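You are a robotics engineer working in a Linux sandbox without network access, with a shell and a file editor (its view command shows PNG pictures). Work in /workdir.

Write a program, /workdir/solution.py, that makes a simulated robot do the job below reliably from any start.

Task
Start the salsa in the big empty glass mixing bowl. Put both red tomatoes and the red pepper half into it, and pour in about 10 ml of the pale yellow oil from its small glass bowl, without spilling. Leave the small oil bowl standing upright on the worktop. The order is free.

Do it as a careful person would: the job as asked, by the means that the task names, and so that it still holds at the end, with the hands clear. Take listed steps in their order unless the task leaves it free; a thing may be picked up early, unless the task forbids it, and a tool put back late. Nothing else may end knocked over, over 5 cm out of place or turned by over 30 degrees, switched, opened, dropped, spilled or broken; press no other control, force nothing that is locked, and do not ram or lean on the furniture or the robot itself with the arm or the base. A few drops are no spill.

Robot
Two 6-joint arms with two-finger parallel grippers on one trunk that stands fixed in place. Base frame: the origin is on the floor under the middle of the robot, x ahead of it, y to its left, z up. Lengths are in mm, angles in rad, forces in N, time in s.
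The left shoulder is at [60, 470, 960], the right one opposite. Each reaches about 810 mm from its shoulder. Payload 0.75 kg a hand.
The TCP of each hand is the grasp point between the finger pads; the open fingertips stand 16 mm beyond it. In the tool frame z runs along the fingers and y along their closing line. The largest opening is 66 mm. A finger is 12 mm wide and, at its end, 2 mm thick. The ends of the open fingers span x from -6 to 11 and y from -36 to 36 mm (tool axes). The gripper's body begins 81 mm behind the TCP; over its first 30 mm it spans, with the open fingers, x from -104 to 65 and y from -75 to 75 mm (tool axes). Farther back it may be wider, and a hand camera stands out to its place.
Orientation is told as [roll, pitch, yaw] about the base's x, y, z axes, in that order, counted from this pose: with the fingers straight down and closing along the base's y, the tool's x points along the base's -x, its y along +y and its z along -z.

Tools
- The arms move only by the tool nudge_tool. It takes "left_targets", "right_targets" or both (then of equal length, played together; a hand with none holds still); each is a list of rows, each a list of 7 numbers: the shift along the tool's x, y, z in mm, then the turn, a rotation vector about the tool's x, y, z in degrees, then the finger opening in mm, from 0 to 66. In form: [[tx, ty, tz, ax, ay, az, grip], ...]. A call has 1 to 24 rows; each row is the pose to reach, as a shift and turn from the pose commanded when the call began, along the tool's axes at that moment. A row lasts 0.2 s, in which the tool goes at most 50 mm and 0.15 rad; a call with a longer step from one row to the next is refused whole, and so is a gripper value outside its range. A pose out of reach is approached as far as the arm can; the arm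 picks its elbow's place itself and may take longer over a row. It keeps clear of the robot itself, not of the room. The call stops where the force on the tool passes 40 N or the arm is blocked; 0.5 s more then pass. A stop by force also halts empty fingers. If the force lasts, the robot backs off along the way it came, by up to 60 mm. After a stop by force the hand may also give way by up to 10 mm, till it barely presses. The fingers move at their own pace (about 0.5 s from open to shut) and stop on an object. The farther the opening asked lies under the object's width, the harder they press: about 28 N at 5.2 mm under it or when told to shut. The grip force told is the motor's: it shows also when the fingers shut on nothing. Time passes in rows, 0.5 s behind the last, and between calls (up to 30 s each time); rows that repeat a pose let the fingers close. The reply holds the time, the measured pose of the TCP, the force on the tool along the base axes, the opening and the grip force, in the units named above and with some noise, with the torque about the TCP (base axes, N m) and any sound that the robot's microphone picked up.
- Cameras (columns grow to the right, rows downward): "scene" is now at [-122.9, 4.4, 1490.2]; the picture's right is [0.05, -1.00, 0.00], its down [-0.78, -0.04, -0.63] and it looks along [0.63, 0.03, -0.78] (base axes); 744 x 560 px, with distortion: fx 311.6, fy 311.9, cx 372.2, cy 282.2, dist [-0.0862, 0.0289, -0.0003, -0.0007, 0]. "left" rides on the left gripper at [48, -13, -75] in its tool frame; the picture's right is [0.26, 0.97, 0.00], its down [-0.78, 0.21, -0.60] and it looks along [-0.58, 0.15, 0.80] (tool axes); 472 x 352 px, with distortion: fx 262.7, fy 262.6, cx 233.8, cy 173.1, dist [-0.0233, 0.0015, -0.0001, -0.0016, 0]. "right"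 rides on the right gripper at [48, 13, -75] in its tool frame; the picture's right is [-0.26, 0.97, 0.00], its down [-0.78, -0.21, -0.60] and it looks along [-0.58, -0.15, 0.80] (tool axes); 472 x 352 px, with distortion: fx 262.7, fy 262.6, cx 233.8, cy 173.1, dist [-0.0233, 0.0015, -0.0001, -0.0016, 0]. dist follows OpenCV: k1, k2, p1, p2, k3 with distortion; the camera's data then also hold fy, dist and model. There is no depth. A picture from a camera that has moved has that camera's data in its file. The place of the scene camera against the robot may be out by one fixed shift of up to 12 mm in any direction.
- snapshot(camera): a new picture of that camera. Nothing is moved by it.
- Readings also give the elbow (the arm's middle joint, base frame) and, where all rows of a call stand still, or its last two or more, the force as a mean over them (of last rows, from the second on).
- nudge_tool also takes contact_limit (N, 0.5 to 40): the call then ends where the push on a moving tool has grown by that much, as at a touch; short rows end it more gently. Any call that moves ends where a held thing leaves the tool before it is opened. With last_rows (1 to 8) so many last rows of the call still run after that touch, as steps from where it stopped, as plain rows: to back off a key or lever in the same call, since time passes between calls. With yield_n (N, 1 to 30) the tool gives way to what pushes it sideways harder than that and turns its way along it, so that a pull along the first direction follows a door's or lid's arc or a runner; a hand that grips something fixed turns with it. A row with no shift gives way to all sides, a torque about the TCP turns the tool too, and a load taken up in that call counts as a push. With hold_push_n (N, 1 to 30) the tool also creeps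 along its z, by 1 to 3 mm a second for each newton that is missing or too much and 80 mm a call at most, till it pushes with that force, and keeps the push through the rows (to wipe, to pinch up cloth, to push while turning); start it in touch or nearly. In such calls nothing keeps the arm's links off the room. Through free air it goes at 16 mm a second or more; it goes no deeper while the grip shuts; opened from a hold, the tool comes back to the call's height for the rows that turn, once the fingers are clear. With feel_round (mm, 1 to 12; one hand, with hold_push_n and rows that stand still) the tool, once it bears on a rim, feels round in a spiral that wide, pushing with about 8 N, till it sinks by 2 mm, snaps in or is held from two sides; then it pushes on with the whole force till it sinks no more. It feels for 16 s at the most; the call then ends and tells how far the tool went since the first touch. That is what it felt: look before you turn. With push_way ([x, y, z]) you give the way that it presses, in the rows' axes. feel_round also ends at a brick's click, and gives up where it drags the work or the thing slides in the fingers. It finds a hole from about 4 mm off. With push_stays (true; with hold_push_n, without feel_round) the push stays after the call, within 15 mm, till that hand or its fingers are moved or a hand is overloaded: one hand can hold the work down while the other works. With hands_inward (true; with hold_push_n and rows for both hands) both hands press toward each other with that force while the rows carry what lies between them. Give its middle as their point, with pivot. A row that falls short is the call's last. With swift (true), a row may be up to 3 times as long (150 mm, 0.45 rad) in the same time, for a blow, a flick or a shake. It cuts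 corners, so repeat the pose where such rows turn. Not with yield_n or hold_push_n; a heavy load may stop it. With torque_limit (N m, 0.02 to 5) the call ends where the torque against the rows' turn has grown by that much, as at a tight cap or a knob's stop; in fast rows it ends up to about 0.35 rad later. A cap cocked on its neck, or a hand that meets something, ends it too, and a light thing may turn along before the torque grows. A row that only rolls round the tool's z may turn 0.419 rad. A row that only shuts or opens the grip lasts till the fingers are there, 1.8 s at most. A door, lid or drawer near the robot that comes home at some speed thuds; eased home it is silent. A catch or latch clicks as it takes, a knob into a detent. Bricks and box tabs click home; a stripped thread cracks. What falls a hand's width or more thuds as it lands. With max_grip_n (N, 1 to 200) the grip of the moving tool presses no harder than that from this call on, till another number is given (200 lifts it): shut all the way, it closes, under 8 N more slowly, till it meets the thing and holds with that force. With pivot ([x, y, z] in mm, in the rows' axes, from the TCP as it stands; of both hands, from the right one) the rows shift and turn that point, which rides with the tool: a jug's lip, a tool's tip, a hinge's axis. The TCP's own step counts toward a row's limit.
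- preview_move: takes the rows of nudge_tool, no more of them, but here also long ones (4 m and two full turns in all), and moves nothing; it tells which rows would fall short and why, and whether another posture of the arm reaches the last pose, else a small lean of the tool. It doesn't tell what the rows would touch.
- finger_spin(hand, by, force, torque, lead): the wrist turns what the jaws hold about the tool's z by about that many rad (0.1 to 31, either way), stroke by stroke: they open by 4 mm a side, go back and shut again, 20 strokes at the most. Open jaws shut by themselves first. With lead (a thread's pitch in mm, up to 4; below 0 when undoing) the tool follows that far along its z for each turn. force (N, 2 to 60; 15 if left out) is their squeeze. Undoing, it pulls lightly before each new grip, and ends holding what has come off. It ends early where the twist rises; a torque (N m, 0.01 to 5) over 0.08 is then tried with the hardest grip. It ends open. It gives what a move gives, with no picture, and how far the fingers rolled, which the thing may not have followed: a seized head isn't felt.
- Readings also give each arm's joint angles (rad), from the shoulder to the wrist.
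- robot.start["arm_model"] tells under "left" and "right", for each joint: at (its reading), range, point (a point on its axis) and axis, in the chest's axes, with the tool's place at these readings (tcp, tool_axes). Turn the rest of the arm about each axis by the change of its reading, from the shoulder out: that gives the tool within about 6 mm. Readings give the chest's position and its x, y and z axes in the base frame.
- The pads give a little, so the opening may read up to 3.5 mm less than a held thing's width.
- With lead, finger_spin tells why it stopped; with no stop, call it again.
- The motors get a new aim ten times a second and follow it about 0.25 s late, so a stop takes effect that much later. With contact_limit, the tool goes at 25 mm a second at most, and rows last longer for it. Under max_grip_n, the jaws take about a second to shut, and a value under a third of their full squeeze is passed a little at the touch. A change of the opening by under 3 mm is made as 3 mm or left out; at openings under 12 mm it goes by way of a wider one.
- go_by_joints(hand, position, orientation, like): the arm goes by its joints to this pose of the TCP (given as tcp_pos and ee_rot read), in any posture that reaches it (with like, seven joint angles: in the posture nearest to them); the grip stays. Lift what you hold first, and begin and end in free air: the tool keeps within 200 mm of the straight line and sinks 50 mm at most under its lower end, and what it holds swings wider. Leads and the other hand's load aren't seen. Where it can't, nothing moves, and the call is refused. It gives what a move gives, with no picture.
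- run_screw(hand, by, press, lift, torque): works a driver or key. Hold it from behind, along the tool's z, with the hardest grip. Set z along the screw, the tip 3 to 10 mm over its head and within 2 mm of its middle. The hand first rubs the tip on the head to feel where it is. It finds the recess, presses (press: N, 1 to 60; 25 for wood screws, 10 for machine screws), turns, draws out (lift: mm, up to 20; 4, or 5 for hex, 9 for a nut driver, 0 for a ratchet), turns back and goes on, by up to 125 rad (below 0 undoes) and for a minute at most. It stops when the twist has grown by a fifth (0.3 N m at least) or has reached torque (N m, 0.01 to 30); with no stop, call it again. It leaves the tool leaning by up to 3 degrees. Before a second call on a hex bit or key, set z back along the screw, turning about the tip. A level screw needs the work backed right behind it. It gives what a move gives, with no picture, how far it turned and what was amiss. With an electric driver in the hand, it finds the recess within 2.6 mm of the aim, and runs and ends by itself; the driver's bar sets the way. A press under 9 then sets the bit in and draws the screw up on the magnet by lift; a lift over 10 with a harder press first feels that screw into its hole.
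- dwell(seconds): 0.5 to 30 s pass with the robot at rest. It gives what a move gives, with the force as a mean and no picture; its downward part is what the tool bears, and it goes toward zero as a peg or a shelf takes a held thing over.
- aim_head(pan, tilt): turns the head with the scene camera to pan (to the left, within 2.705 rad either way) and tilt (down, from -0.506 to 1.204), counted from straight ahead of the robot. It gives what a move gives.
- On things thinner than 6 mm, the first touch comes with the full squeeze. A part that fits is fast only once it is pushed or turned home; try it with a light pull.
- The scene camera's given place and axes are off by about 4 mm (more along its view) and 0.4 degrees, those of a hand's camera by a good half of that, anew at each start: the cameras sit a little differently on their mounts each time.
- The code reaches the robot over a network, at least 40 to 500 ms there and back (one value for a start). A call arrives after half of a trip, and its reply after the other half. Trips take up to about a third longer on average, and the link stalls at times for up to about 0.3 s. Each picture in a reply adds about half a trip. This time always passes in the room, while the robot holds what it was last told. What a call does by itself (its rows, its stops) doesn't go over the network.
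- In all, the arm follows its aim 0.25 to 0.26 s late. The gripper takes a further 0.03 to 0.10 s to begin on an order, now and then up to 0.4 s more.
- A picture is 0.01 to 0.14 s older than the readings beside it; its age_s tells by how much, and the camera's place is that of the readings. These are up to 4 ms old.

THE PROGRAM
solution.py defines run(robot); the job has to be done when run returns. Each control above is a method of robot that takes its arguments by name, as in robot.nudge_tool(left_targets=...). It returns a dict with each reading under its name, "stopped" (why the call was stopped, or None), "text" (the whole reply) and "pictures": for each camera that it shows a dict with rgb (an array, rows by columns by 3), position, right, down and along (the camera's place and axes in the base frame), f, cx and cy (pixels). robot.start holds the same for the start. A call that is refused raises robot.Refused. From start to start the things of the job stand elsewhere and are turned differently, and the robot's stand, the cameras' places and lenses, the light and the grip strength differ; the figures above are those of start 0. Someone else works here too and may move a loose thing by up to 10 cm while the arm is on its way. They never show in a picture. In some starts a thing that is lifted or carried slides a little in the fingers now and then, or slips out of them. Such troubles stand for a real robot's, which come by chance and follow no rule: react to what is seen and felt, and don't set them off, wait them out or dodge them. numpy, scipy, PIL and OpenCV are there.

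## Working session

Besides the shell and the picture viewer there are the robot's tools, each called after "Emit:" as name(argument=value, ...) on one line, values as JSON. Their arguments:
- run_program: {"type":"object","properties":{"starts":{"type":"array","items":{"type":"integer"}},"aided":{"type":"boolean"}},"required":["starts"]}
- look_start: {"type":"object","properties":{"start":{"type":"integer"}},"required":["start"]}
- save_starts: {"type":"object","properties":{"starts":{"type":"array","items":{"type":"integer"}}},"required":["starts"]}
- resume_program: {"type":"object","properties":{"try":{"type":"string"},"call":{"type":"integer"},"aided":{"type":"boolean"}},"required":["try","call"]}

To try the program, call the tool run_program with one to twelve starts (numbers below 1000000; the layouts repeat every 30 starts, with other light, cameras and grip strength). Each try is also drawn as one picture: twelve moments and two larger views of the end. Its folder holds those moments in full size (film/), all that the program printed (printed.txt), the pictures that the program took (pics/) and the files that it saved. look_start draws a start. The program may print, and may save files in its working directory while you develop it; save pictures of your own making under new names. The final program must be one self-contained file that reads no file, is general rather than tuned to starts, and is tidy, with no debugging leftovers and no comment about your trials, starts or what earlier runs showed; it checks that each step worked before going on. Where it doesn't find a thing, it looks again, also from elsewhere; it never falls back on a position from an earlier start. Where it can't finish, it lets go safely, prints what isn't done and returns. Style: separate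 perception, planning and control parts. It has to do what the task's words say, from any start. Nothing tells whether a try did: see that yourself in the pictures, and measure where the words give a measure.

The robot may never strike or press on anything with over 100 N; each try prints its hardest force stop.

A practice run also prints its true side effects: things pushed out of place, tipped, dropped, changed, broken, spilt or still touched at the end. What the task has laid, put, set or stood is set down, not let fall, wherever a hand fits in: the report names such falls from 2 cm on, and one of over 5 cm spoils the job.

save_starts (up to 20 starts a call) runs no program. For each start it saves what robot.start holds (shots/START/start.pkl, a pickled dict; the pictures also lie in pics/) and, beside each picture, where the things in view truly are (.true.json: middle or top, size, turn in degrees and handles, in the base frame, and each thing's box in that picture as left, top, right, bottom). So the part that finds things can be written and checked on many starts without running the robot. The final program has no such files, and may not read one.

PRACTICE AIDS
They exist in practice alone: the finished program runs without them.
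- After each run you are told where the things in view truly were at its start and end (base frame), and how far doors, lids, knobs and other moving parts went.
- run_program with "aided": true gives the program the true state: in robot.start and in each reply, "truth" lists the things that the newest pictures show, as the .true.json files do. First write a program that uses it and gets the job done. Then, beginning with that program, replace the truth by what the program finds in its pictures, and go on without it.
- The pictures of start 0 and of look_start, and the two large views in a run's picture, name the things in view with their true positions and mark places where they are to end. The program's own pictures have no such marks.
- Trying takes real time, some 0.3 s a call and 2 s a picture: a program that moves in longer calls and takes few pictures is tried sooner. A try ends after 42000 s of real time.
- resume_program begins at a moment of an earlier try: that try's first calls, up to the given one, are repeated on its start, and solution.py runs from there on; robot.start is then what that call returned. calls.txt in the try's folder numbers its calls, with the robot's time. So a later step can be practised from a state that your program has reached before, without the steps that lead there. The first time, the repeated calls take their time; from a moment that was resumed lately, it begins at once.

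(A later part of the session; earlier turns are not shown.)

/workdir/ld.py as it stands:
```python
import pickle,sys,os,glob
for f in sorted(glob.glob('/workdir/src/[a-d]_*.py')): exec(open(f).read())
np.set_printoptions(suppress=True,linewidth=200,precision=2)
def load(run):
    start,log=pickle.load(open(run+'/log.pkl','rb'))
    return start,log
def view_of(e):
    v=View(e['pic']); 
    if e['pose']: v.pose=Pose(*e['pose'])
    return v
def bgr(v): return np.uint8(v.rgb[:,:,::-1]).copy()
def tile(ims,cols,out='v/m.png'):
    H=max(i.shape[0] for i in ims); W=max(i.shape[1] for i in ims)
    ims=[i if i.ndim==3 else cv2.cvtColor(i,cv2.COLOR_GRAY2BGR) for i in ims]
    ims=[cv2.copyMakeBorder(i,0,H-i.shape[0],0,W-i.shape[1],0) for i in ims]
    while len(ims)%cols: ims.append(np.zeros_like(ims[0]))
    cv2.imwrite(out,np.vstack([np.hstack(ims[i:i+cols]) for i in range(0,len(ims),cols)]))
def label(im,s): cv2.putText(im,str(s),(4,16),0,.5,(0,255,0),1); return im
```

View /workdir/runs/082_start90/film.png

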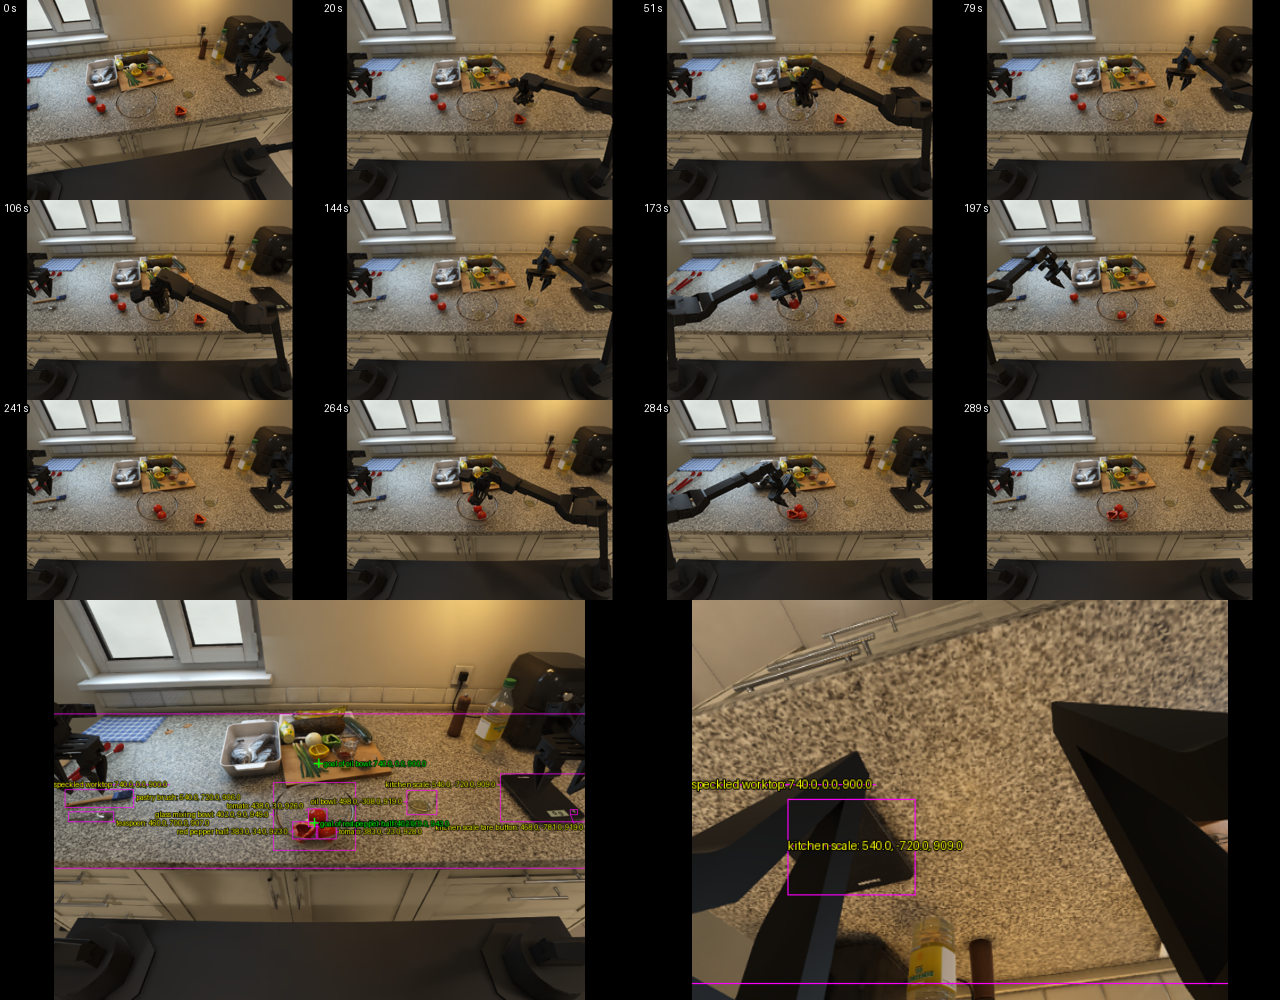

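```bash
cd /workdir; python3 - <<'E'
from ld import *
ims=[]
for run in sorted(glob.glob('runs/082_*')):
    fs=sorted(glob.glob(run+'/pics/*.png'))
    sc=[f for f in fs if 'scene' in f][-1]; hd=[f for f in fs if 'scene' not in f][-1]
    a=cv2.resize(cv2.imread(sc)[215:425,250:620],(440,250),interpolation=cv2.INTER_CUBIC); b=cv2.resize(cv2.imread(hd)[:300,60:420],(220*1+80,250),interpolation=cv2.INTER_AREA)
    ims.append(label(np.hstack([a,b]),run[-2:]))
tile(ims,3)
E
grep -h -i -E "thud|stopped|left the tool" runs/082_*/calls.txt | head; head -5 runs/082_start86/calls.txt | cut -c1-200
```

```text
1 1.3 s aim_head
2 1.6 s snapshot
3 2.2 s snapshot
4 3.2 s snapshot
5 4.2 s snapshot
```

View /workdir/v/m.png

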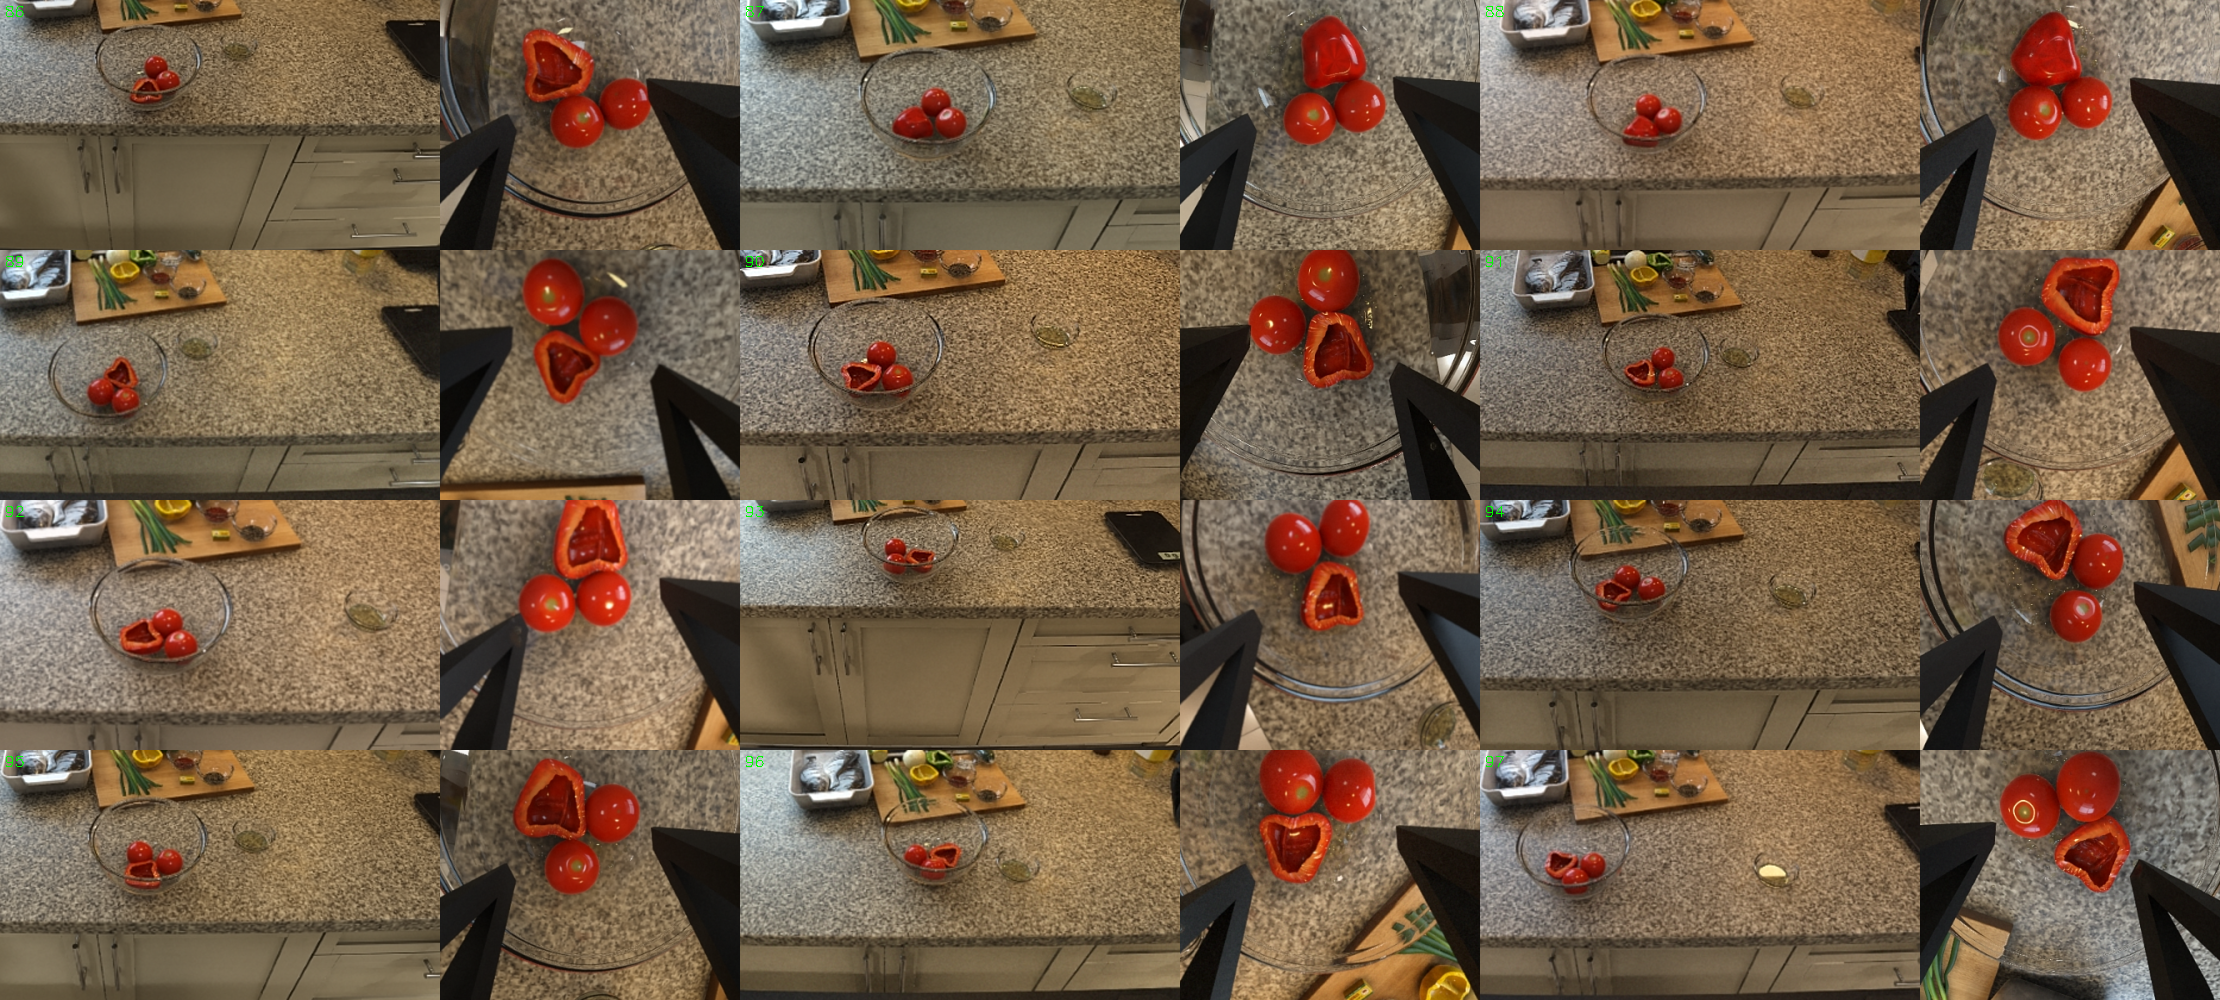

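```bash
cd /workdir; python3 - <<'E'
from ld import *
ims=[]
for run in ['runs/082_start87','runs/082_start88']:
    fs=sorted(glob.glob(run+'/pics/*.png'))
    hd=[f for f in fs if 'right' in f][-5:]; 
    k=[i for i,f in enumerate(fs) if f==hd[-1]][0]
    sc=[f for f in fs[:k] if 'scene' in f][-2:]
    for f in sorted(hd+sc):
        im=cv2.imread(f)
        im=cv2.resize(im[215:425,250:530] if 'scene' in f else im,(315,235),interpolation=cv2.INTER_CUBIC)
        ims.append(label(im,run[-2:]+' '+f[-13:]))
tile(ims,7)
E
```

```text
(no output)
```

View /workdir/v/m.png

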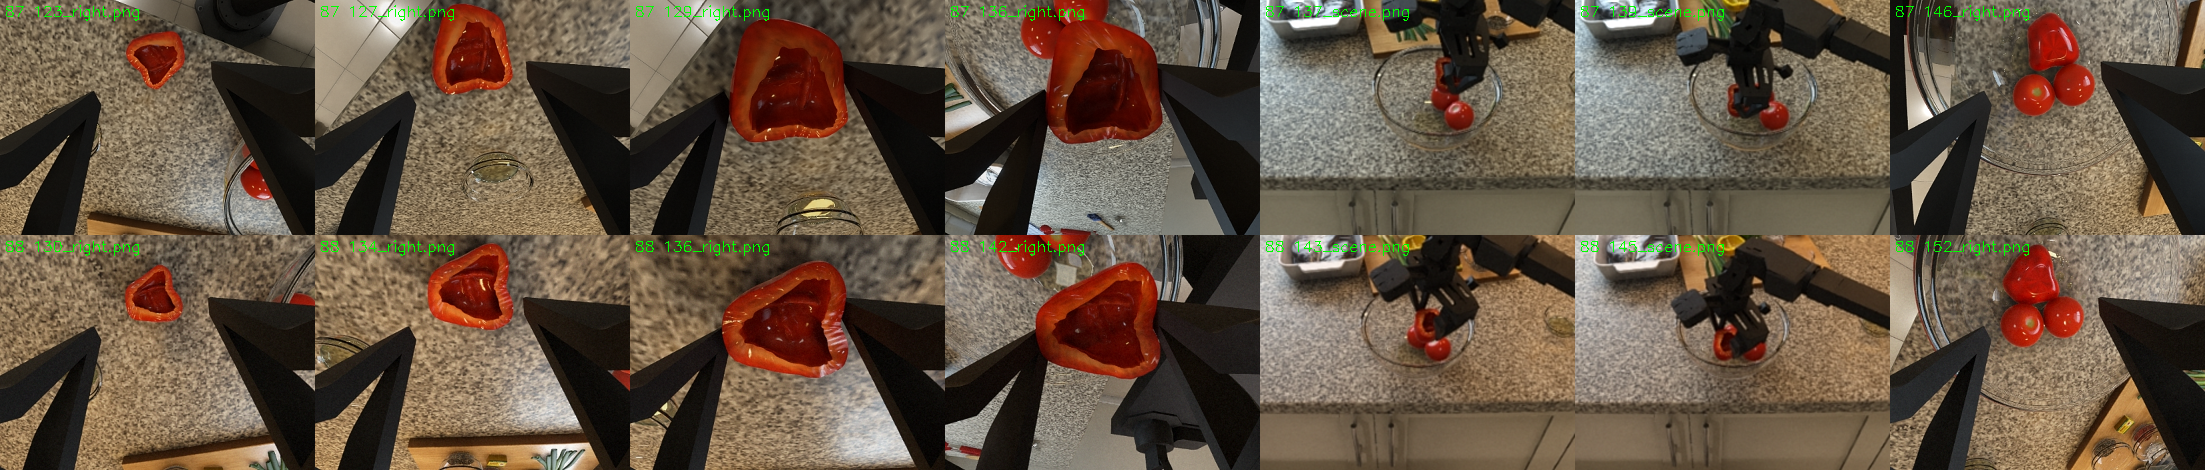

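Emit:
run_program(starts=[98,99,100,101,102,103,104,105,106])

```text
start 98: the program ran to its end; ended at 226 s after 136 calls; force stops 0; side effects: none; picture: runs/083_start98/film.png
truly, at the start (base frame, mm): tomato middle [399.0, 215.0, 923.0]; glass mixing bowl middle [407.0, 55.0, 949.0], turned 90.0 degrees; tomato middle [461.0, 306.0, 921.0]; red pepper half middle [418.0, -155.0, 916.0], turned -61.0 degrees; oil bowl middle [413.0, -314.0, 919.0], turned 74.0 degrees; speckled worktop top [690.0, 0.0, 900.0], turned -90.0 degrees; teaspoon middle [410.0, 700.0, 907.0], turned -82.0 degrees; pastry brush middle [490.0, 720.0, 906.0], turned -75.0 degrees; kitchen scale middle [490.0, -720.0, 909.0], turned -86.0 degrees; kitchen scale tare button middle [408.0, -781.0, 919.0], slid to -0.0 (shut 0.0, open 2.0)
truly, at the end (base frame, mm): tomato middle [396.0, 22.0, 928.0]; glass mixing bowl middle [407.0, 55.0, 949.0], turned 90.0 degrees; tomato middle [381.0, 75.0, 926.0]; red pepper half middle [429.0, 67.0, 921.0], turned -32.0 degrees; oil bowl middle [415.0, -314.0, 919.0], turned 73.0 degrees; speckled worktop top [690.0, 0.0, 900.0], turned -90.0 degrees; teaspoon middle [410.0, 700.0, 907.0], turned -82.0 degrees; pastry brush middle [490.0, 720.0, 906.0], turned -75.0 degrees; kitchen scale middle [490.0, -720.0, 909.0], turned -86.0 degrees; kitchen scale tare button middle [408.0, -781.0, 919.0], slid to -0.0 (shut 0.0, open 2.0)
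truly, parts that move: kitchen scale tare button slides from 0 (shut) to 2 (open) mm: -0 at the start, -0 to -0 on the way, -0 at the end
Done, with 10.3 ml of oil.

start 99: the program ran to its end; ended at 284 s after 144 calls; force stops 0; side effects: none; picture: runs/083_start99/film.png
truly, at the start (base frame, mm): tomato middle [494.0, 138.0, 923.0]; glass mixing bowl middle [477.0, -29.0, 949.0], turned -165.0 degrees; tomato middle [520.0, 217.0, 921.0]; red pepper half middle [464.0, -214.0, 916.0], turned -160.0 degrees; oil bowl middle [577.0, -301.0, 919.0], turned -80.0 degrees; speckled worktop top [790.0, -50.0, 900.0], turned -90.0 degrees; teaspoon middle [510.0, 650.0, 907.0], turned -82.0 degrees; pastry brush middle [590.0, 670.0, 906.0], turned -75.0 degrees
truly, at the end (base frame, mm): tomato middle [466.0, -68.0, 928.0]; glass mixing bowl middle [477.0, -29.0, 949.0], turned -165.0 degrees; tomato middle [516.0, -48.0, 928.0]; red pepper half middle [470.0, -7.0, 921.0], turned -113.0 degrees; oil bowl middle [576.0, -298.0, 919.0], turned -80.0 degrees; speckled worktop top [790.0, -50.0, 900.0], turned -90.0 degrees; teaspoon middle [510.0, 650.0, 907.0], turned -82.0 degrees; pastry brush middle [590.0, 670.0, 906.0], turned -75.0 degrees
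Done, with 9.7 ml of oil.

start 100: the program ran to its end; ended at 281 s after 123 calls; force stops 0; side effects: none; picture: runs/083_start100/film.png
truly, at the start (base frame, mm): tomato middle [421.0, 200.0, 923.0]; glass mixing bowl middle [460.0, -30.0, 949.0], turned 4.0 degrees; tomato middle [544.0, 203.0, 921.0]; red pepper half middle [415.0, -296.0, 916.0], turned 7.0 degrees; oil bowl middle [520.0, -236.0, 919.0], turned -91.0 degrees; speckled worktop top [740.0, -50.0, 900.0], turned -90.0 degrees; teaspoon middle [460.0, 650.0, 907.0], turned -82.0 degrees; pastry brush middle [540.0, 670.0, 906.0], turned -75.0 degrees
truly, at the end (base frame, mm): tomato middle [457.0, -74.0, 929.0]; glass mixing bowl middle [460.0, -30.0, 949.0], turned 4.0 degrees; tomato middle [492.0, -37.0, 926.0]; red pepper half middle [435.0, -26.0, 921.0], turned 109.0 degrees; oil bowl middle [524.0, -236.0, 919.0], turned -90.0 degrees; speckled worktop top [740.0, -50.0, 900.0], turned -90.0 degrees; teaspoon middle [460.0, 650.0, 907.0], turned -82.0 degrees; pastry brush middle [540.0, 670.0, 906.0], turned -75.0 degrees
Done, with 9.1 ml of oil.

start 101: the program ran to its end; ended at 249 s after 126 calls; force stops 0; side effects: none; picture: runs/083_start101/film.png
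truly, at the start (base frame, mm): tomato middle [427.0, 276.0, 923.0]; glass mixing bowl middle [370.0, -8.0, 949.0], turned -69.0 degrees; tomato middle [458.0, 185.0, 921.0]; red pepper half middle [311.0, -309.0, 916.0], turned -66.0 degrees; oil bowl middle [469.0, -217.0, 919.0], turned -158.0 degrees; speckled worktop top [690.0, 0.0, 900.0], turned -90.0 degrees; teaspoon middle [410.0, 700.0, 907.0], turned -82.0 degrees; pastry brush middle [490.0, 720.0, 906.0], turned -75.0 degrees
truly, at the end (base frame, mm): tomato middle [352.0, -42.0, 928.0]; glass mixing bowl middle [370.0, -8.0, 949.0], turned -69.0 degrees; tomato middle [378.0, 4.0, 926.0]; red pepper half middle [328.0, 8.0, 930.0], turned 64.0 degrees; oil bowl middle [470.0, -217.0, 919.0], turned -158.0 degrees; speckled worktop top [690.0, 0.0, 900.0], turned -90.0 degrees; teaspoon middle [410.0, 700.0, 907.0], turned -82.0 degrees; kitchen scale middle [490.0, -720.0, 909.0], turned -86.0 degrees; kitchen scale tare button middle [408.0, -781.0, 919.0], slid to -0.0 (shut 0.0, open 2.0); pastry brush middle [490.0, 720.0, 906.0], turned -75.0 degrees
truly, parts that move: kitchen scale tare button slides from 0 (shut) to 2 (open) mm: -0 at the start, -0 to -0 on the way, -0 at the end
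Done, with 10.5 ml of oil.

start 102: the program ran to its end; ended at 239 s after 123 calls; force stops 0; side effects: none; picture: runs/083_start102/film.png
truly, at the start (base frame, mm): tomato middle [370.0, 192.0, 923.0]; glass mixing bowl middle [368.0, -11.0, 949.0], turned -180.0 degrees; tomato middle [497.0, 160.0, 921.0]; red pepper half middle [320.0, -302.0, 916.0], turned 161.0 degrees; oil bowl middle [474.0, -184.0, 919.0], turned -96.0 degrees; speckled worktop top [690.0, -50.0, 900.0], turned -90.0 degrees; teaspoon middle [410.0, 650.0, 907.0], turned -82.0 degrees; pastry brush middle [490.0, 670.0, 906.0], turned -75.0 degrees; kitchen scale middle [490.0, -770.0, 909.0], turned -86.0 degrees; kitchen scale tare button middle [408.0, -831.0, 919.0], slid to -0.0 (shut 0.0, open 2.0)
truly, at the end (base frame, mm): tomato middle [340.0, -40.0, 928.0]; glass mixing bowl middle [368.0, -11.0, 949.0], turned -180.0 degrees; tomato middle [364.0, 16.0, 926.0]; red pepper half middle [394.0, -26.0, 923.0], turned -63.0 degrees; oil bowl middle [476.0, -183.0, 919.0], turned -94.0 degrees; speckled worktop top [690.0, -50.0, 900.0], turned -90.0 degrees; teaspoon middle [410.0, 650.0, 907.0], turned -82.0 degrees; pastry brush middle [490.0, 670.0, 906.0], turned -75.0 degrees; kitchen scale middle [490.0, -770.0, 909.0], turned -86.0 degrees
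truly, parts that move: kitchen scale tare button slides from 0 (shut) to 2 (open) mm: -0 at the start, -0 to -0 on the way, -0 at the end; right middle cupboard door turns from 0 (shut) to 108 (open) degrees: 0 at the start, 0 to 0 on the way, 0 at the end
Done, with 10.2 ml of oil.

start 103: the program ran to its end; ended at 271 s after 147 calls; force stops 0; side effects: none; picture: runs/083_start103/film.png
truly, at the start (base frame, mm): tomato middle [314.0, 58.0, 923.0]; glass mixing bowl middle [430.0, -100.0, 949.0], turned -90.0 degrees; tomato middle [487.0, 58.0, 921.0]; red pepper half middle [352.0, -326.0, 916.0], turned 78.0 degrees; oil bowl middle [462.0, -347.0, 919.0], turned 151.0 degrees; speckled worktop top [690.0, -100.0, 900.0], turned -90.0 degrees; teaspoon middle [410.0, 600.0, 907.0], turned -82.0 degrees; pastry brush middle [490.0, 620.0, 906.0], turned -75.0 degrees; stock cube middle [629.0, -195.0, 923.0], turned -90.0 degrees; pepper bowl middle [637.0, -258.0, 937.0], turned -90.0 degrees
truly, at the end (base frame, mm): tomato middle [419.0, -63.0, 928.0]; glass mixing bowl middle [430.0, -100.0, 949.0], turned -90.0 degrees; tomato middle [414.0, -129.0, 928.0]; red pepper half middle [465.0, -102.0, 924.0], turned -27.0 degrees; oil bowl middle [465.0, -347.0, 919.0], turned 154.0 degrees; speckled worktop top [690.0, -100.0, 900.0], turned -90.0 degrees; teaspoon middle [410.0, 600.0, 907.0], turned -82.0 degrees; pastry brush middle [490.0, 620.0, 906.0], turned -75.0 degrees
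Done, with 9.1 ml of oil.

start 104: the program ran to its end; ended at 281 s after 137 calls; force stops 0; side effects: none; picture: runs/083_start104/film.png
truly, at the start (base frame, mm): tomato middle [425.0, 197.0, 923.0]; glass mixing bowl middle [422.0, 2.0, 949.0], turned 120.0 degrees; tomato middle [541.0, 265.0, 921.0]; red pepper half middle [433.0, -373.0, 916.0], turned 85.0 degrees; oil bowl middle [406.0, -238.0, 919.0], turned -124.0 degrees; speckled worktop top [740.0, -50.0, 900.0], turned -90.0 degrees; teaspoon middle [460.0, 650.0, 907.0], turned -82.0 degrees; pastry brush middle [540.0, 670.0, 906.0], turned -75.0 degrees
truly, at the end (base frame, mm): tomato middle [398.0, -26.0, 928.0]; glass mixing bowl middle [422.0, 2.0, 949.0], turned 120.0 degrees; tomato middle [454.0, -2.0, 926.0]; red pepper half middle [405.0, 31.0, 921.0], turned -88.0 degrees; oil bowl middle [409.0, -240.0, 919.0], turned -121.0 degrees; speckled worktop top [740.0, -50.0, 900.0], turned -90.0 degrees; teaspoon middle [460.0, 650.0, 907.0], turned -82.0 degrees; pastry brush middle [540.0, 670.0, 906.0], turned -75.0 degrees
truly, parts that move: right middle cupboard door turns from 0 (shut) to 108 (open) degrees: 0 at the start, 0 to 0 on the way, 0 at the end; left middle cupboard door turns from 0 (shut) to 108 (open) degrees: 0 at the start, 0 to 0 on the way, 0 at the end; top pan unit pan drawer slides from 0 (shut) to 475 (open) mm: 0 at the start, 0 to 0 on the way, 0 at the end
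Done, with 9.2 ml of oil.

start 105: the program ran to its end; ended at 324 s after 150 calls; force stops 0; side effects: none; picture: runs/083_start105/film.png
truly, at the start (base frame, mm): tomato middle [443.0, 127.0, 923.0]; glass mixing bowl middle [414.0, -88.0, 949.0], turned -159.0 degrees; tomato middle [543.0, 137.0, 921.0]; red pepper half middle [419.0, -389.0, 916.0], turned 94.0 degrees; oil bowl middle [532.0, -426.0, 919.0], turned -70.0 degrees; speckled worktop top [740.0, -100.0, 900.0], turned -90.0 degrees; teaspoon middle [460.0, 600.0, 907.0], turned -82.0 degrees; pastry brush middle [540.0, 620.0, 906.0], turned -75.0 degrees
truly, at the end (base frame, mm): tomato middle [423.0, -129.0, 929.0]; glass mixing bowl middle [414.0, -88.0, 949.0], turned -159.0 degrees; tomato middle [377.0, -97.0, 928.0]; red pepper half middle [436.0, -65.0, 921.0], turned 169.0 degrees; oil bowl middle [533.0, -429.0, 919.0], turned -74.0 degrees; speckled worktop top [740.0, -100.0, 900.0], turned -90.0 degrees; teaspoon middle [460.0, 600.0, 907.0], turned -82.0 degrees; pastry brush middle [540.0, 620.0, 906.0], turned -75.0 degrees
Done, with 9.7 ml of oil.

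start 106: the program ran to its end; ended at 324 s after 156 calls; force stops 0; side effects: none; picture: runs/083_start106/film.png
truly, at the start (base frame, mm): tomato middle [507.0, 205.0, 923.0]; glass mixing bowl middle [435.0, -115.0, 949.0], turned 10.0 degrees; tomato middle [474.0, 48.0, 921.0]; red pepper half middle [506.0, -295.0, 916.0], turned -148.0 degrees; oil bowl middle [447.0, -420.0, 919.0], turned 20.0 degrees; speckled worktop top [740.0, -100.0, 900.0], turned -90.0 degrees; teaspoon middle [460.0, 600.0, 907.0], turned -82.0 degrees; pastry brush middle [540.0, 620.0, 906.0], turned -75.0 degrees
truly, at the end (base frame, mm): tomato middle [410.0, -148.0, 928.0]; glass mixing bowl middle [435.0, -115.0, 949.0], turned 10.0 degrees; tomato middle [467.0, -93.0, 928.0]; red pepper half middle [411.0, -92.0, 921.0], turned -75.0 degrees; oil bowl middle [450.0, -420.0, 919.0], turned 22.0 degrees; speckled worktop top [740.0, -100.0, 900.0], turned -90.0 degrees; teaspoon middle [460.0, 600.0, 907.0], turned -82.0 degrees; pastry brush middle [540.0, 620.0, 906.0], turned -75.0 degrees
Done, with 9.9 ml of oil.
```

Emit:
run_program(starts=[107,108,109,110,111,112,113,114,115])

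```text
start 107: the program ran to its end; ended at 234 s after 126 calls; force stops 0; side effects: none; picture: runs/084_start107/film.png
truly, at the start (base frame, mm): tomato middle [473.0, 218.0, 923.0]; glass mixing bowl middle [430.0, -50.0, 949.0], turned -90.0 degrees; tomato middle [401.0, 137.0, 921.0]; red pepper half middle [374.0, -326.0, 916.0], turned -13.0 degrees; oil bowl middle [466.0, -220.0, 919.0], turned 85.0 degrees; speckled worktop top [690.0, -50.0, 900.0], turned -90.0 degrees; teaspoon middle [410.0, 650.0, 907.0], turned -82.0 degrees; pastry brush middle [490.0, 670.0, 906.0], turned -75.0 degrees; kitchen scale middle [490.0, -770.0, 909.0], turned -86.0 degrees; kitchen scale tare button middle [408.0, -831.0, 919.0], slid to -0.0 (shut 0.0, open 2.0)
truly, at the end (base frame, mm): tomato middle [470.0, -66.0, 929.0]; glass mixing bowl middle [430.0, -50.0, 949.0], turned -90.0 degrees; tomato middle [425.0, -91.0, 928.0]; red pepper half middle [447.0, -24.0, 921.0], turned 98.0 degrees; oil bowl middle [467.0, -221.0, 919.0], turned 86.0 degrees; speckled worktop top [690.0, -50.0, 900.0], turned -90.0 degrees; teaspoon middle [410.0, 650.0, 907.0], turned -82.0 degrees; pastry brush middle [490.0, 670.0, 906.0], turned -75.0 degrees; kitchen scale middle [490.0, -770.0, 909.0], turned -86.0 degrees
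truly, parts that move: kitchen scale tare button slides from 0 (shut) to 2 (open) mm: -0 at the start, -0 to -0 on the way, -0 at the end
Done, with 9.9 ml of oil.

start 108: the program ran to its end; ended at 241 s after 134 calls; force stops 0; side effects: none; picture: runs/084_start108/film.png
truly, at the start (base frame, mm): tomato middle [317.0, 238.0, 923.0]; glass mixing bowl middle [410.0, 13.0, 949.0], turned 1.0 degrees; tomato middle [482.0, 209.0, 921.0]; red pepper half middle [340.0, -271.0, 916.0], turned -110.0 degrees; oil bowl middle [493.0, -316.0, 919.0], turned -50.0 degrees; speckled worktop top [740.0, 0.0, 900.0], turned -90.0 degrees; teaspoon middle [460.0, 700.0, 907.0], turned -82.0 degrees; pastry brush middle [540.0, 720.0, 906.0], turned -75.0 degrees
truly, at the end (base frame, mm): tomato middle [386.0, -18.0, 928.0]; glass mixing bowl middle [410.0, 13.0, 949.0], turned 1.0 degrees; tomato middle [399.0, 43.0, 926.0]; red pepper half middle [434.0, -11.0, 921.0], turned -13.0 degrees; oil bowl middle [495.0, -318.0, 919.0], turned -47.0 degrees; speckled worktop top [740.0, 0.0, 900.0], turned -90.0 degrees; teaspoon middle [460.0, 700.0, 907.0], turned -82.0 degrees; kitchen scale tare button middle [458.0, -781.0, 919.0], slid to -0.0 (shut 0.0, open 2.0); kitchen scale middle [540.0, -720.0, 909.0], turned -86.0 degrees; pastry brush middle [540.0, 720.0, 906.0], turned -75.0 degrees
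truly, parts that move: kitchen scale tare button slides from 0 (shut) to 2 (open) mm: -0 at the start, -0 to -0 on the way, -0 at the end; left middle cupboard door turns from 0 (shut) to 108 (open) degrees: 0 at the start, 0 to 0 on the way, 0 at the end; right middle cupboard door turns from 0 (shut) to 108 (open) degrees: 0 at the start, 0 to 0 on the way, 0 at the end
Done, with 8.7 ml of oil.

start 109: the program ran to its end; ended at 211 s after 121 calls; force stops 0; side effects: none; picture: runs/084_start109/film.png
truly, at the start (base frame, mm): tomato middle [487.0, 254.0, 923.0]; glass mixing bowl middle [453.0, 12.0, 949.0], turned 170.0 degrees; tomato middle [548.0, 184.0, 921.0]; red pepper half middle [465.0, -177.0, 916.0], turned 10.0 degrees; oil bowl middle [500.0, -317.0, 919.0], turned 148.0 degrees; speckled worktop top [740.0, 0.0, 900.0], turned -90.0 degrees; teaspoon middle [460.0, 700.0, 907.0], turned -82.0 degrees; pastry brush middle [540.0, 720.0, 906.0], turned -75.0 degrees; kitchen scale tare button middle [458.0, -781.0, 919.0], slid to -0.0 (shut 0.0, open 2.0); kitchen scale middle [540.0, -720.0, 909.0], turned -86.0 degrees
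truly, at the end (base frame, mm): tomato middle [450.0, -29.0, 928.0]; glass mixing bowl middle [453.0, 12.0, 949.0], turned 170.0 degrees; tomato middle [463.0, 27.0, 926.0]; red pepper half middle [410.0, 17.0, 930.0], turned -22.0 degrees; oil bowl middle [500.0, -319.0, 919.0], turned 143.0 degrees; speckled worktop top [740.0, 0.0, 900.0], turned -90.0 degrees; teaspoon middle [460.0, 700.0, 907.0], turned -82.0 degrees; kitchen scale tare button middle [458.0, -781.0, 919.0], slid to -0.0 (shut 0.0, open 2.0); pastry brush middle [540.0, 720.0, 906.0], turned -75.0 degrees; kitchen scale middle [540.0, -720.0, 909.0], turned -86.0 degrees
truly, parts that move: kitchen scale tare button slides from 0 (shut) to 2 (open) mm: -0 at the start, -0 to -0 on the way, -0 at the end
Done, with 11.4 ml of oil.

start 110: the program ran to its end; ended at 358 s after 182 calls; force stops 0; side effects: none; picture: runs/084_start110/film.png
truly, at the start (base frame, mm): tomato middle [589.0, 298.0, 923.0]; glass mixing bowl middle [526.0, -58.0, 949.0], turned 60.0 degrees; tomato middle [515.0, 214.0, 921.0]; red pepper half middle [489.0, -313.0, 916.0], turned 81.0 degrees; oil bowl middle [600.0, -308.0, 919.0], turned -47.0 degrees; speckled worktop top [840.0, 0.0, 900.0], turned -90.0 degrees; teaspoon middle [560.0, 700.0, 907.0], turned -82.0 degrees
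truly, at the end (base frame, mm): tomato middle [541.0, -59.0, 928.0]; glass mixing bowl middle [526.0, -58.0, 949.0], turned 60.0 degrees; tomato middle [501.0, -27.0, 928.0]; red pepper half middle [494.0, -80.0, 927.0], turned 10.0 degrees; oil bowl middle [602.0, -310.0, 919.0], turned -45.0 degrees; speckled worktop top [840.0, 0.0, 900.0], turned -90.0 degrees; teaspoon middle [560.0, 700.0, 907.0], turned -82.0 degrees
truly, parts that move: right middle cupboard door turns from 0 (shut) to 108 (open) degrees: 0 at the start, 0 to 0 on the way, 0 at the end
Trying again: the pepper half is no longer where it was.
Done, with 8.5 ml of oil.

start 111: the program ran to its end; ended at 267 s after 145 calls; force stops 0; side effects: none; picture: runs/084_start111/film.png
truly, at the start (base frame, mm): tomato middle [391.0, 223.0, 923.0]; glass mixing bowl middle [402.0, -84.0, 949.0], turned -90.0 degrees; tomato middle [475.0, 291.0, 921.0]; red pepper half middle [299.0, -340.0, 916.0], turned 38.0 degrees; oil bowl middle [429.0, -375.0, 919.0], turned 94.0 degrees; speckled worktop top [690.0, -50.0, 900.0], turned -90.0 degrees; teaspoon middle [410.0, 650.0, 907.0], turned -82.0 degrees; pastry brush middle [490.0, 670.0, 906.0], turned -75.0 degrees; pepper bowl middle [637.0, -208.0, 937.0], turned -90.0 degrees; stock cube middle [629.0, -145.0, 923.0], turned -90.0 degrees
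truly, at the end (base frame, mm): tomato middle [399.0, -126.0, 929.0]; glass mixing bowl middle [402.0, -84.0, 949.0], turned -90.0 degrees; tomato middle [364.0, -90.0, 929.0]; red pepper half middle [432.0, -82.0, 931.0], turned -115.0 degrees; oil bowl middle [430.0, -377.0, 919.0], turned 93.0 degrees; speckled worktop top [690.0, -50.0, 900.0], turned -90.0 degrees; teaspoon middle [410.0, 650.0, 907.0], turned -82.0 degrees; pastry brush middle [490.0, 670.0, 906.0], turned -75.0 degrees; kitchen scale middle [490.0, -770.0, 909.0], turned -86.0 degrees; kitchen scale tare button middle [408.0, -831.0, 919.0], slid to -0.0 (shut 0.0, open 2.0)
truly, parts that move: kitchen scale tare button slides from 0 (shut) to 2 (open) mm: -0 at the start, -0 to -0 on the way, -0 at the end; left middle cupboard door turns from 0 (shut) to 108 (open) degrees: 0 at the start, 0 to 0 on the way, 0 at the end; right middle cupboard door turns from 0 (shut) to 108 (open) degrees: 0 at the start, 0 to 0 on the way, 0 at the end
Done, with 10.5 ml of oil.

start 112: the program ran to its end; ended at 352 s after 149 calls; force stops 0; side effects: none; picture: runs/084_start112/film.png
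truly, at the start (base frame, mm): tomato middle [407.0, 131.0, 923.0]; glass mixing bowl middle [470.0, -126.0, 949.0], turned 168.0 degrees; tomato middle [527.0, 128.0, 921.0]; red pepper half middle [382.0, -322.0, 916.0], turned -29.0 degrees; oil bowl middle [559.0, -322.0, 919.0], turned 122.0 degrees; speckled worktop top [790.0, -150.0, 900.0], turned -90.0 degrees; teaspoon middle [510.0, 550.0, 907.0], turned -82.0 degrees; pastry brush middle [590.0, 570.0, 906.0], turned -75.0 degrees
truly, at the end (base frame, mm): tomato middle [461.0, -99.0, 928.0]; glass mixing bowl middle [470.0, -126.0, 949.0], turned 168.0 degrees; tomato middle [449.0, -162.0, 929.0]; red pepper half middle [501.0, -139.0, 921.0], turned 130.0 degrees; oil bowl middle [561.0, -324.0, 919.0], turned 120.0 degrees; speckled worktop top [790.0, -150.0, 900.0], turned -90.0 degrees; teaspoon middle [510.0, 550.0, 907.0], turned -82.0 degrees; pastry brush middle [590.0, 570.0, 906.0], turned -75.0 degrees
truly, parts that move: right middle cupboard door turns from 0 (shut) to 108 (open) degrees: 0 at the start, 0 to 0 on the way, 0 at the end; left middle cupboard door turns from 0 (shut) to 108 (open) degrees: 0 at the start, 0 to 0 on the way, 0 at the end
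Done, with 9.4 ml of oil.

start 113: the program ran to its end; ended at 253 s after 138 calls; force stops 0; side effects: none; picture: runs/084_start113/film.png
truly, at the start (base frame, mm): tomato middle [510.0, 280.0, 923.0]; glass mixing bowl middle [455.0, -35.0, 949.0], turned 85.0 degrees; tomato middle [496.0, 133.0, 921.0]; red pepper half middle [411.0, -297.0, 916.0], turned 79.0 degrees; oil bowl middle [553.0, -266.0, 919.0], turned -176.0 degrees; speckled worktop top [790.0, -50.0, 900.0], turned -90.0 degrees; teaspoon middle [510.0, 650.0, 907.0], turned -82.0 degrees; pastry brush middle [590.0, 670.0, 906.0], turned -75.0 degrees
truly, at the end (base frame, mm): tomato middle [492.0, -56.0, 929.0]; glass mixing bowl middle [455.0, -35.0, 949.0], turned 85.0 degrees; tomato middle [444.0, -74.0, 927.0]; red pepper half middle [453.0, -17.0, 921.0], turned 88.0 degrees; oil bowl middle [556.0, -266.0, 919.0], turned -176.0 degrees; speckled worktop top [790.0, -50.0, 900.0], turned -90.0 degrees; teaspoon middle [510.0, 650.0, 907.0], turned -82.0 degrees; pastry brush middle [590.0, 670.0, 906.0], turned -75.0 degrees
truly, parts that move: left middle cupboard door turns from 0 (shut) to 108 (open) degrees: 0 at the start, 0 to 0 on the way, 0 at the end; right middle cupboard door turns from 0 (shut) to 108 (open) degrees: 0 at the start, 0 to 0 on the way, 0 at the end
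Done, with 9.5 ml of oil.

start 114: the program ran to its end; ended at 276 s after 133 calls; force stops 0; side effects: none; picture: runs/084_start114/film.png
truly, at the start (base frame, mm): tomato middle [342.0, 261.0, 923.0]; glass mixing bowl middle [423.0, -19.0, 949.0], turned 87.0 degrees; tomato middle [545.0, 191.0, 921.0]; red pepper half middle [366.0, -269.0, 916.0], turned 35.0 degrees; oil bowl middle [501.0, -309.0, 919.0], turned 90.0 degrees; speckled worktop top [740.0, -50.0, 900.0], turned -90.0 degrees; teaspoon middle [460.0, 650.0, 907.0], turned -82.0 degrees; pastry brush middle [540.0, 670.0, 906.0], turned -75.0 degrees
truly, at the end (base frame, mm): tomato middle [415.0, -59.0, 928.0]; glass mixing bowl middle [423.0, -19.0, 949.0], turned 87.0 degrees; tomato middle [450.0, -7.0, 926.0]; red pepper half middle [401.0, -9.0, 922.0], turned 77.0 degrees; oil bowl middle [503.0, -310.0, 919.0], turned 91.0 degrees; speckled worktop top [740.0, -50.0, 900.0], turned -90.0 degrees; teaspoon middle [460.0, 650.0, 907.0], turned -82.0 degrees; pastry brush middle [540.0, 670.0, 906.0], turned -75.0 degrees
truly, parts that move: left middle cupboard door turns from 0 (shut) to 108 (open) degrees: 0 at the start, 0 to 0 on the way, 0 at the end; right middle cupboard door turns from 0 (shut) to 108 (open) degrees: 0 at the start, 0 to 0 on the way, 0 at the end
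Trying again: the pepper half is no longer where it was.
Done, with 10.0 ml of oil.

start 115: the program ran to its end; ended at 232 s after 121 calls; force stops 0; side effects: none; picture: runs/084_start115/film.png
truly, at the start (base frame, mm): tomato middle [491.0, 203.0, 923.0]; glass mixing bowl middle [511.0, -16.0, 949.0], turned 24.0 degrees; tomato middle [649.0, 317.0, 921.0]; red pepper half middle [455.0, -247.0, 916.0], turned -139.0 degrees; oil bowl middle [593.0, -230.0, 919.0], turned -25.0 degrees; speckled worktop top [840.0, 0.0, 900.0], turned -90.0 degrees; teaspoon middle [560.0, 700.0, 907.0], turned -82.0 degrees
truly, at the end (base frame, mm): tomato middle [505.0, -58.0, 929.0]; glass mixing bowl middle [511.0, -16.0, 949.0], turned 24.0 degrees; tomato middle [549.0, -34.0, 929.0]; red pepper half middle [505.0, 13.0, 921.0], turned -114.0 degrees; oil bowl middle [594.0, -233.0, 919.0], turned -27.0 degrees; speckled worktop top [840.0, 0.0, 900.0], turned -90.0 degrees; teaspoon middle [560.0, 700.0, 907.0], turned -82.0 degrees
truly, parts that move: left middle cupboard door turns from 0 (shut) to 108 (open) degrees: 0 at the start, 0 to 0 on the way, 0 at the end; right middle cupboard door turns from 0 (shut) to 108 (open) degrees: 0 at the start, 0 to 0 on the way, 0 at the end
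Done, with 9.3 ml of oil.
```

```bash
cd /workdir && md5sum solution.py final_a.py && wc -l solution.py && ls runs | tail -35 && ls runs/$(ls runs | tail -1) && cat ld.py
```

```text
a7de426a46fdbb8d9f9d626b80b8ea5c  solution.py
a7de426a46fdbb8d9f9d626b80b8ea5c  final_a.py
1610 solution.py
079_start28
080_start27
080_start28
081_start27
081_start28
082_start86
082_start87
082_start88
082_start89
082_start90
082_start91
082_start92
082_start93
082_start94
082_start95
082_start96
082_start97
083_start100
083_start101
083_start102
083_start103
083_start104
083_start105
083_start106
083_start98
083_start99
084_start107
084_start108
084_start109
084_start110
084_start111
084_start112
084_start113
084_start114
084_start115
calls.txt
film
film.png
pics
printed.txt
solution.py
import pickle,sys,os,glob
for f in sorted(glob.glob('/workdir/src/[a-d]_*.py')): exec(open(f).read())
np.set_printoptions(suppress=True,linewidth=200,precision=2)
def load(run):
    start,log=pickle.load(open(run+'/log.pkl','rb'))
    return start,log
def view_of(e):
    v=View(e['pic']); 
    if e['pose']: v.pose=Pose(*e['pose'])
    return v
def bgr(v): return np.uint8(v.rgb[:,:,::-1]).copy()
def tile(ims,cols,out='v/m.png'):
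    H=max(i.shape[0] for i in ims); W=max(i.shape[1] for i in ims)
    ims=[i if i.ndim==3 else cv2.cvtColor(i,cv2.COLOR_GRAY2BGR) for i in ims]
    ims=[cv2.copyMakeBorder(i,0,H-i.shape[0],0,W-i.shape[1],0) for i in ims]
    while len(ims)%cols: ims.append(np.zeros_like(ims[0]))
    cv2.imwrite(out,np.vstack([np.hstack(ims[i:i+cols]) for i in range(0,len(ims),cols)]))
def label(im,s): cv2.putText(im,str(s),(4,16),0,.5,(0,255,0),1); return im
```

```bash
cd /workdir && ls runs/084_start115/film runs/084_start115/pics | head -70; cat runs/084_start115/printed.txt; for r in runs/08[234]_*; do md5sum $r/solution.py; done | cut -d' ' -f1 | sort | uniq -c; for s in 082_start88 082_start97 084_start110 084_start114; do echo == $s; cat runs/$s/printed.txt; done
```

```text
runs/084_start115/film:
00_0s.png
01_12s.png
02_37s.png
03_56s.png
04_77s.png
05_101s.png
06_116s.png
07_135s.png
08_161s.png
09_188s.png
10_224s.png
11_232s.png

runs/084_start115/pics:
000_left.json
000_left.png
000_right.json
000_right.png
000_scene.json
000_scene.png
002_scene.json
002_scene.png
003_right.json
003_right.png
004_left.json
004_left.png
005_scene.json
005_scene.png
007_right.json
007_right.png
008_scene.json
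008_scene.png
010_right.json
010_right.png
011_scene.json
011_scene.png
016_right.json
016_right.png
019_right.json
019_right.png
025_right.json
025_right.png
026_scene.json
026_scene.png
030_scene.json
030_scene.png
036_right.json
036_right.png
045_right.json
045_right.png
046_scene.json
046_scene.png
048_right.json
048_right.png
049_scene.json
049_scene.png
051_scene.json
051_scene.png
053_left.json
053_left.png
054_scene.json
054_scene.png
058_left.json
058_left.png
060_left.json
060_left.png
065_left.json
065_left.png
066_scene.json
Done, with 9.3 ml of oil.
     30 a7de426a46fdbb8d9f9d626b80b8ea5c
== 082_start88
Trying again: the pepper half is no longer where it was.
Done, with 9.2 ml of oil.
== 082_start97
Trying again: the pepper half is no longer where it was.
Done, with 10.5 ml of oil.
== 084_start110
Trying again: the pepper half is no longer where it was.
Done, with 8.5 ml of oil.
== 084_start114
Trying again: the pepper half is no longer where it was.
Done, with 10.0 ml of oil.
```

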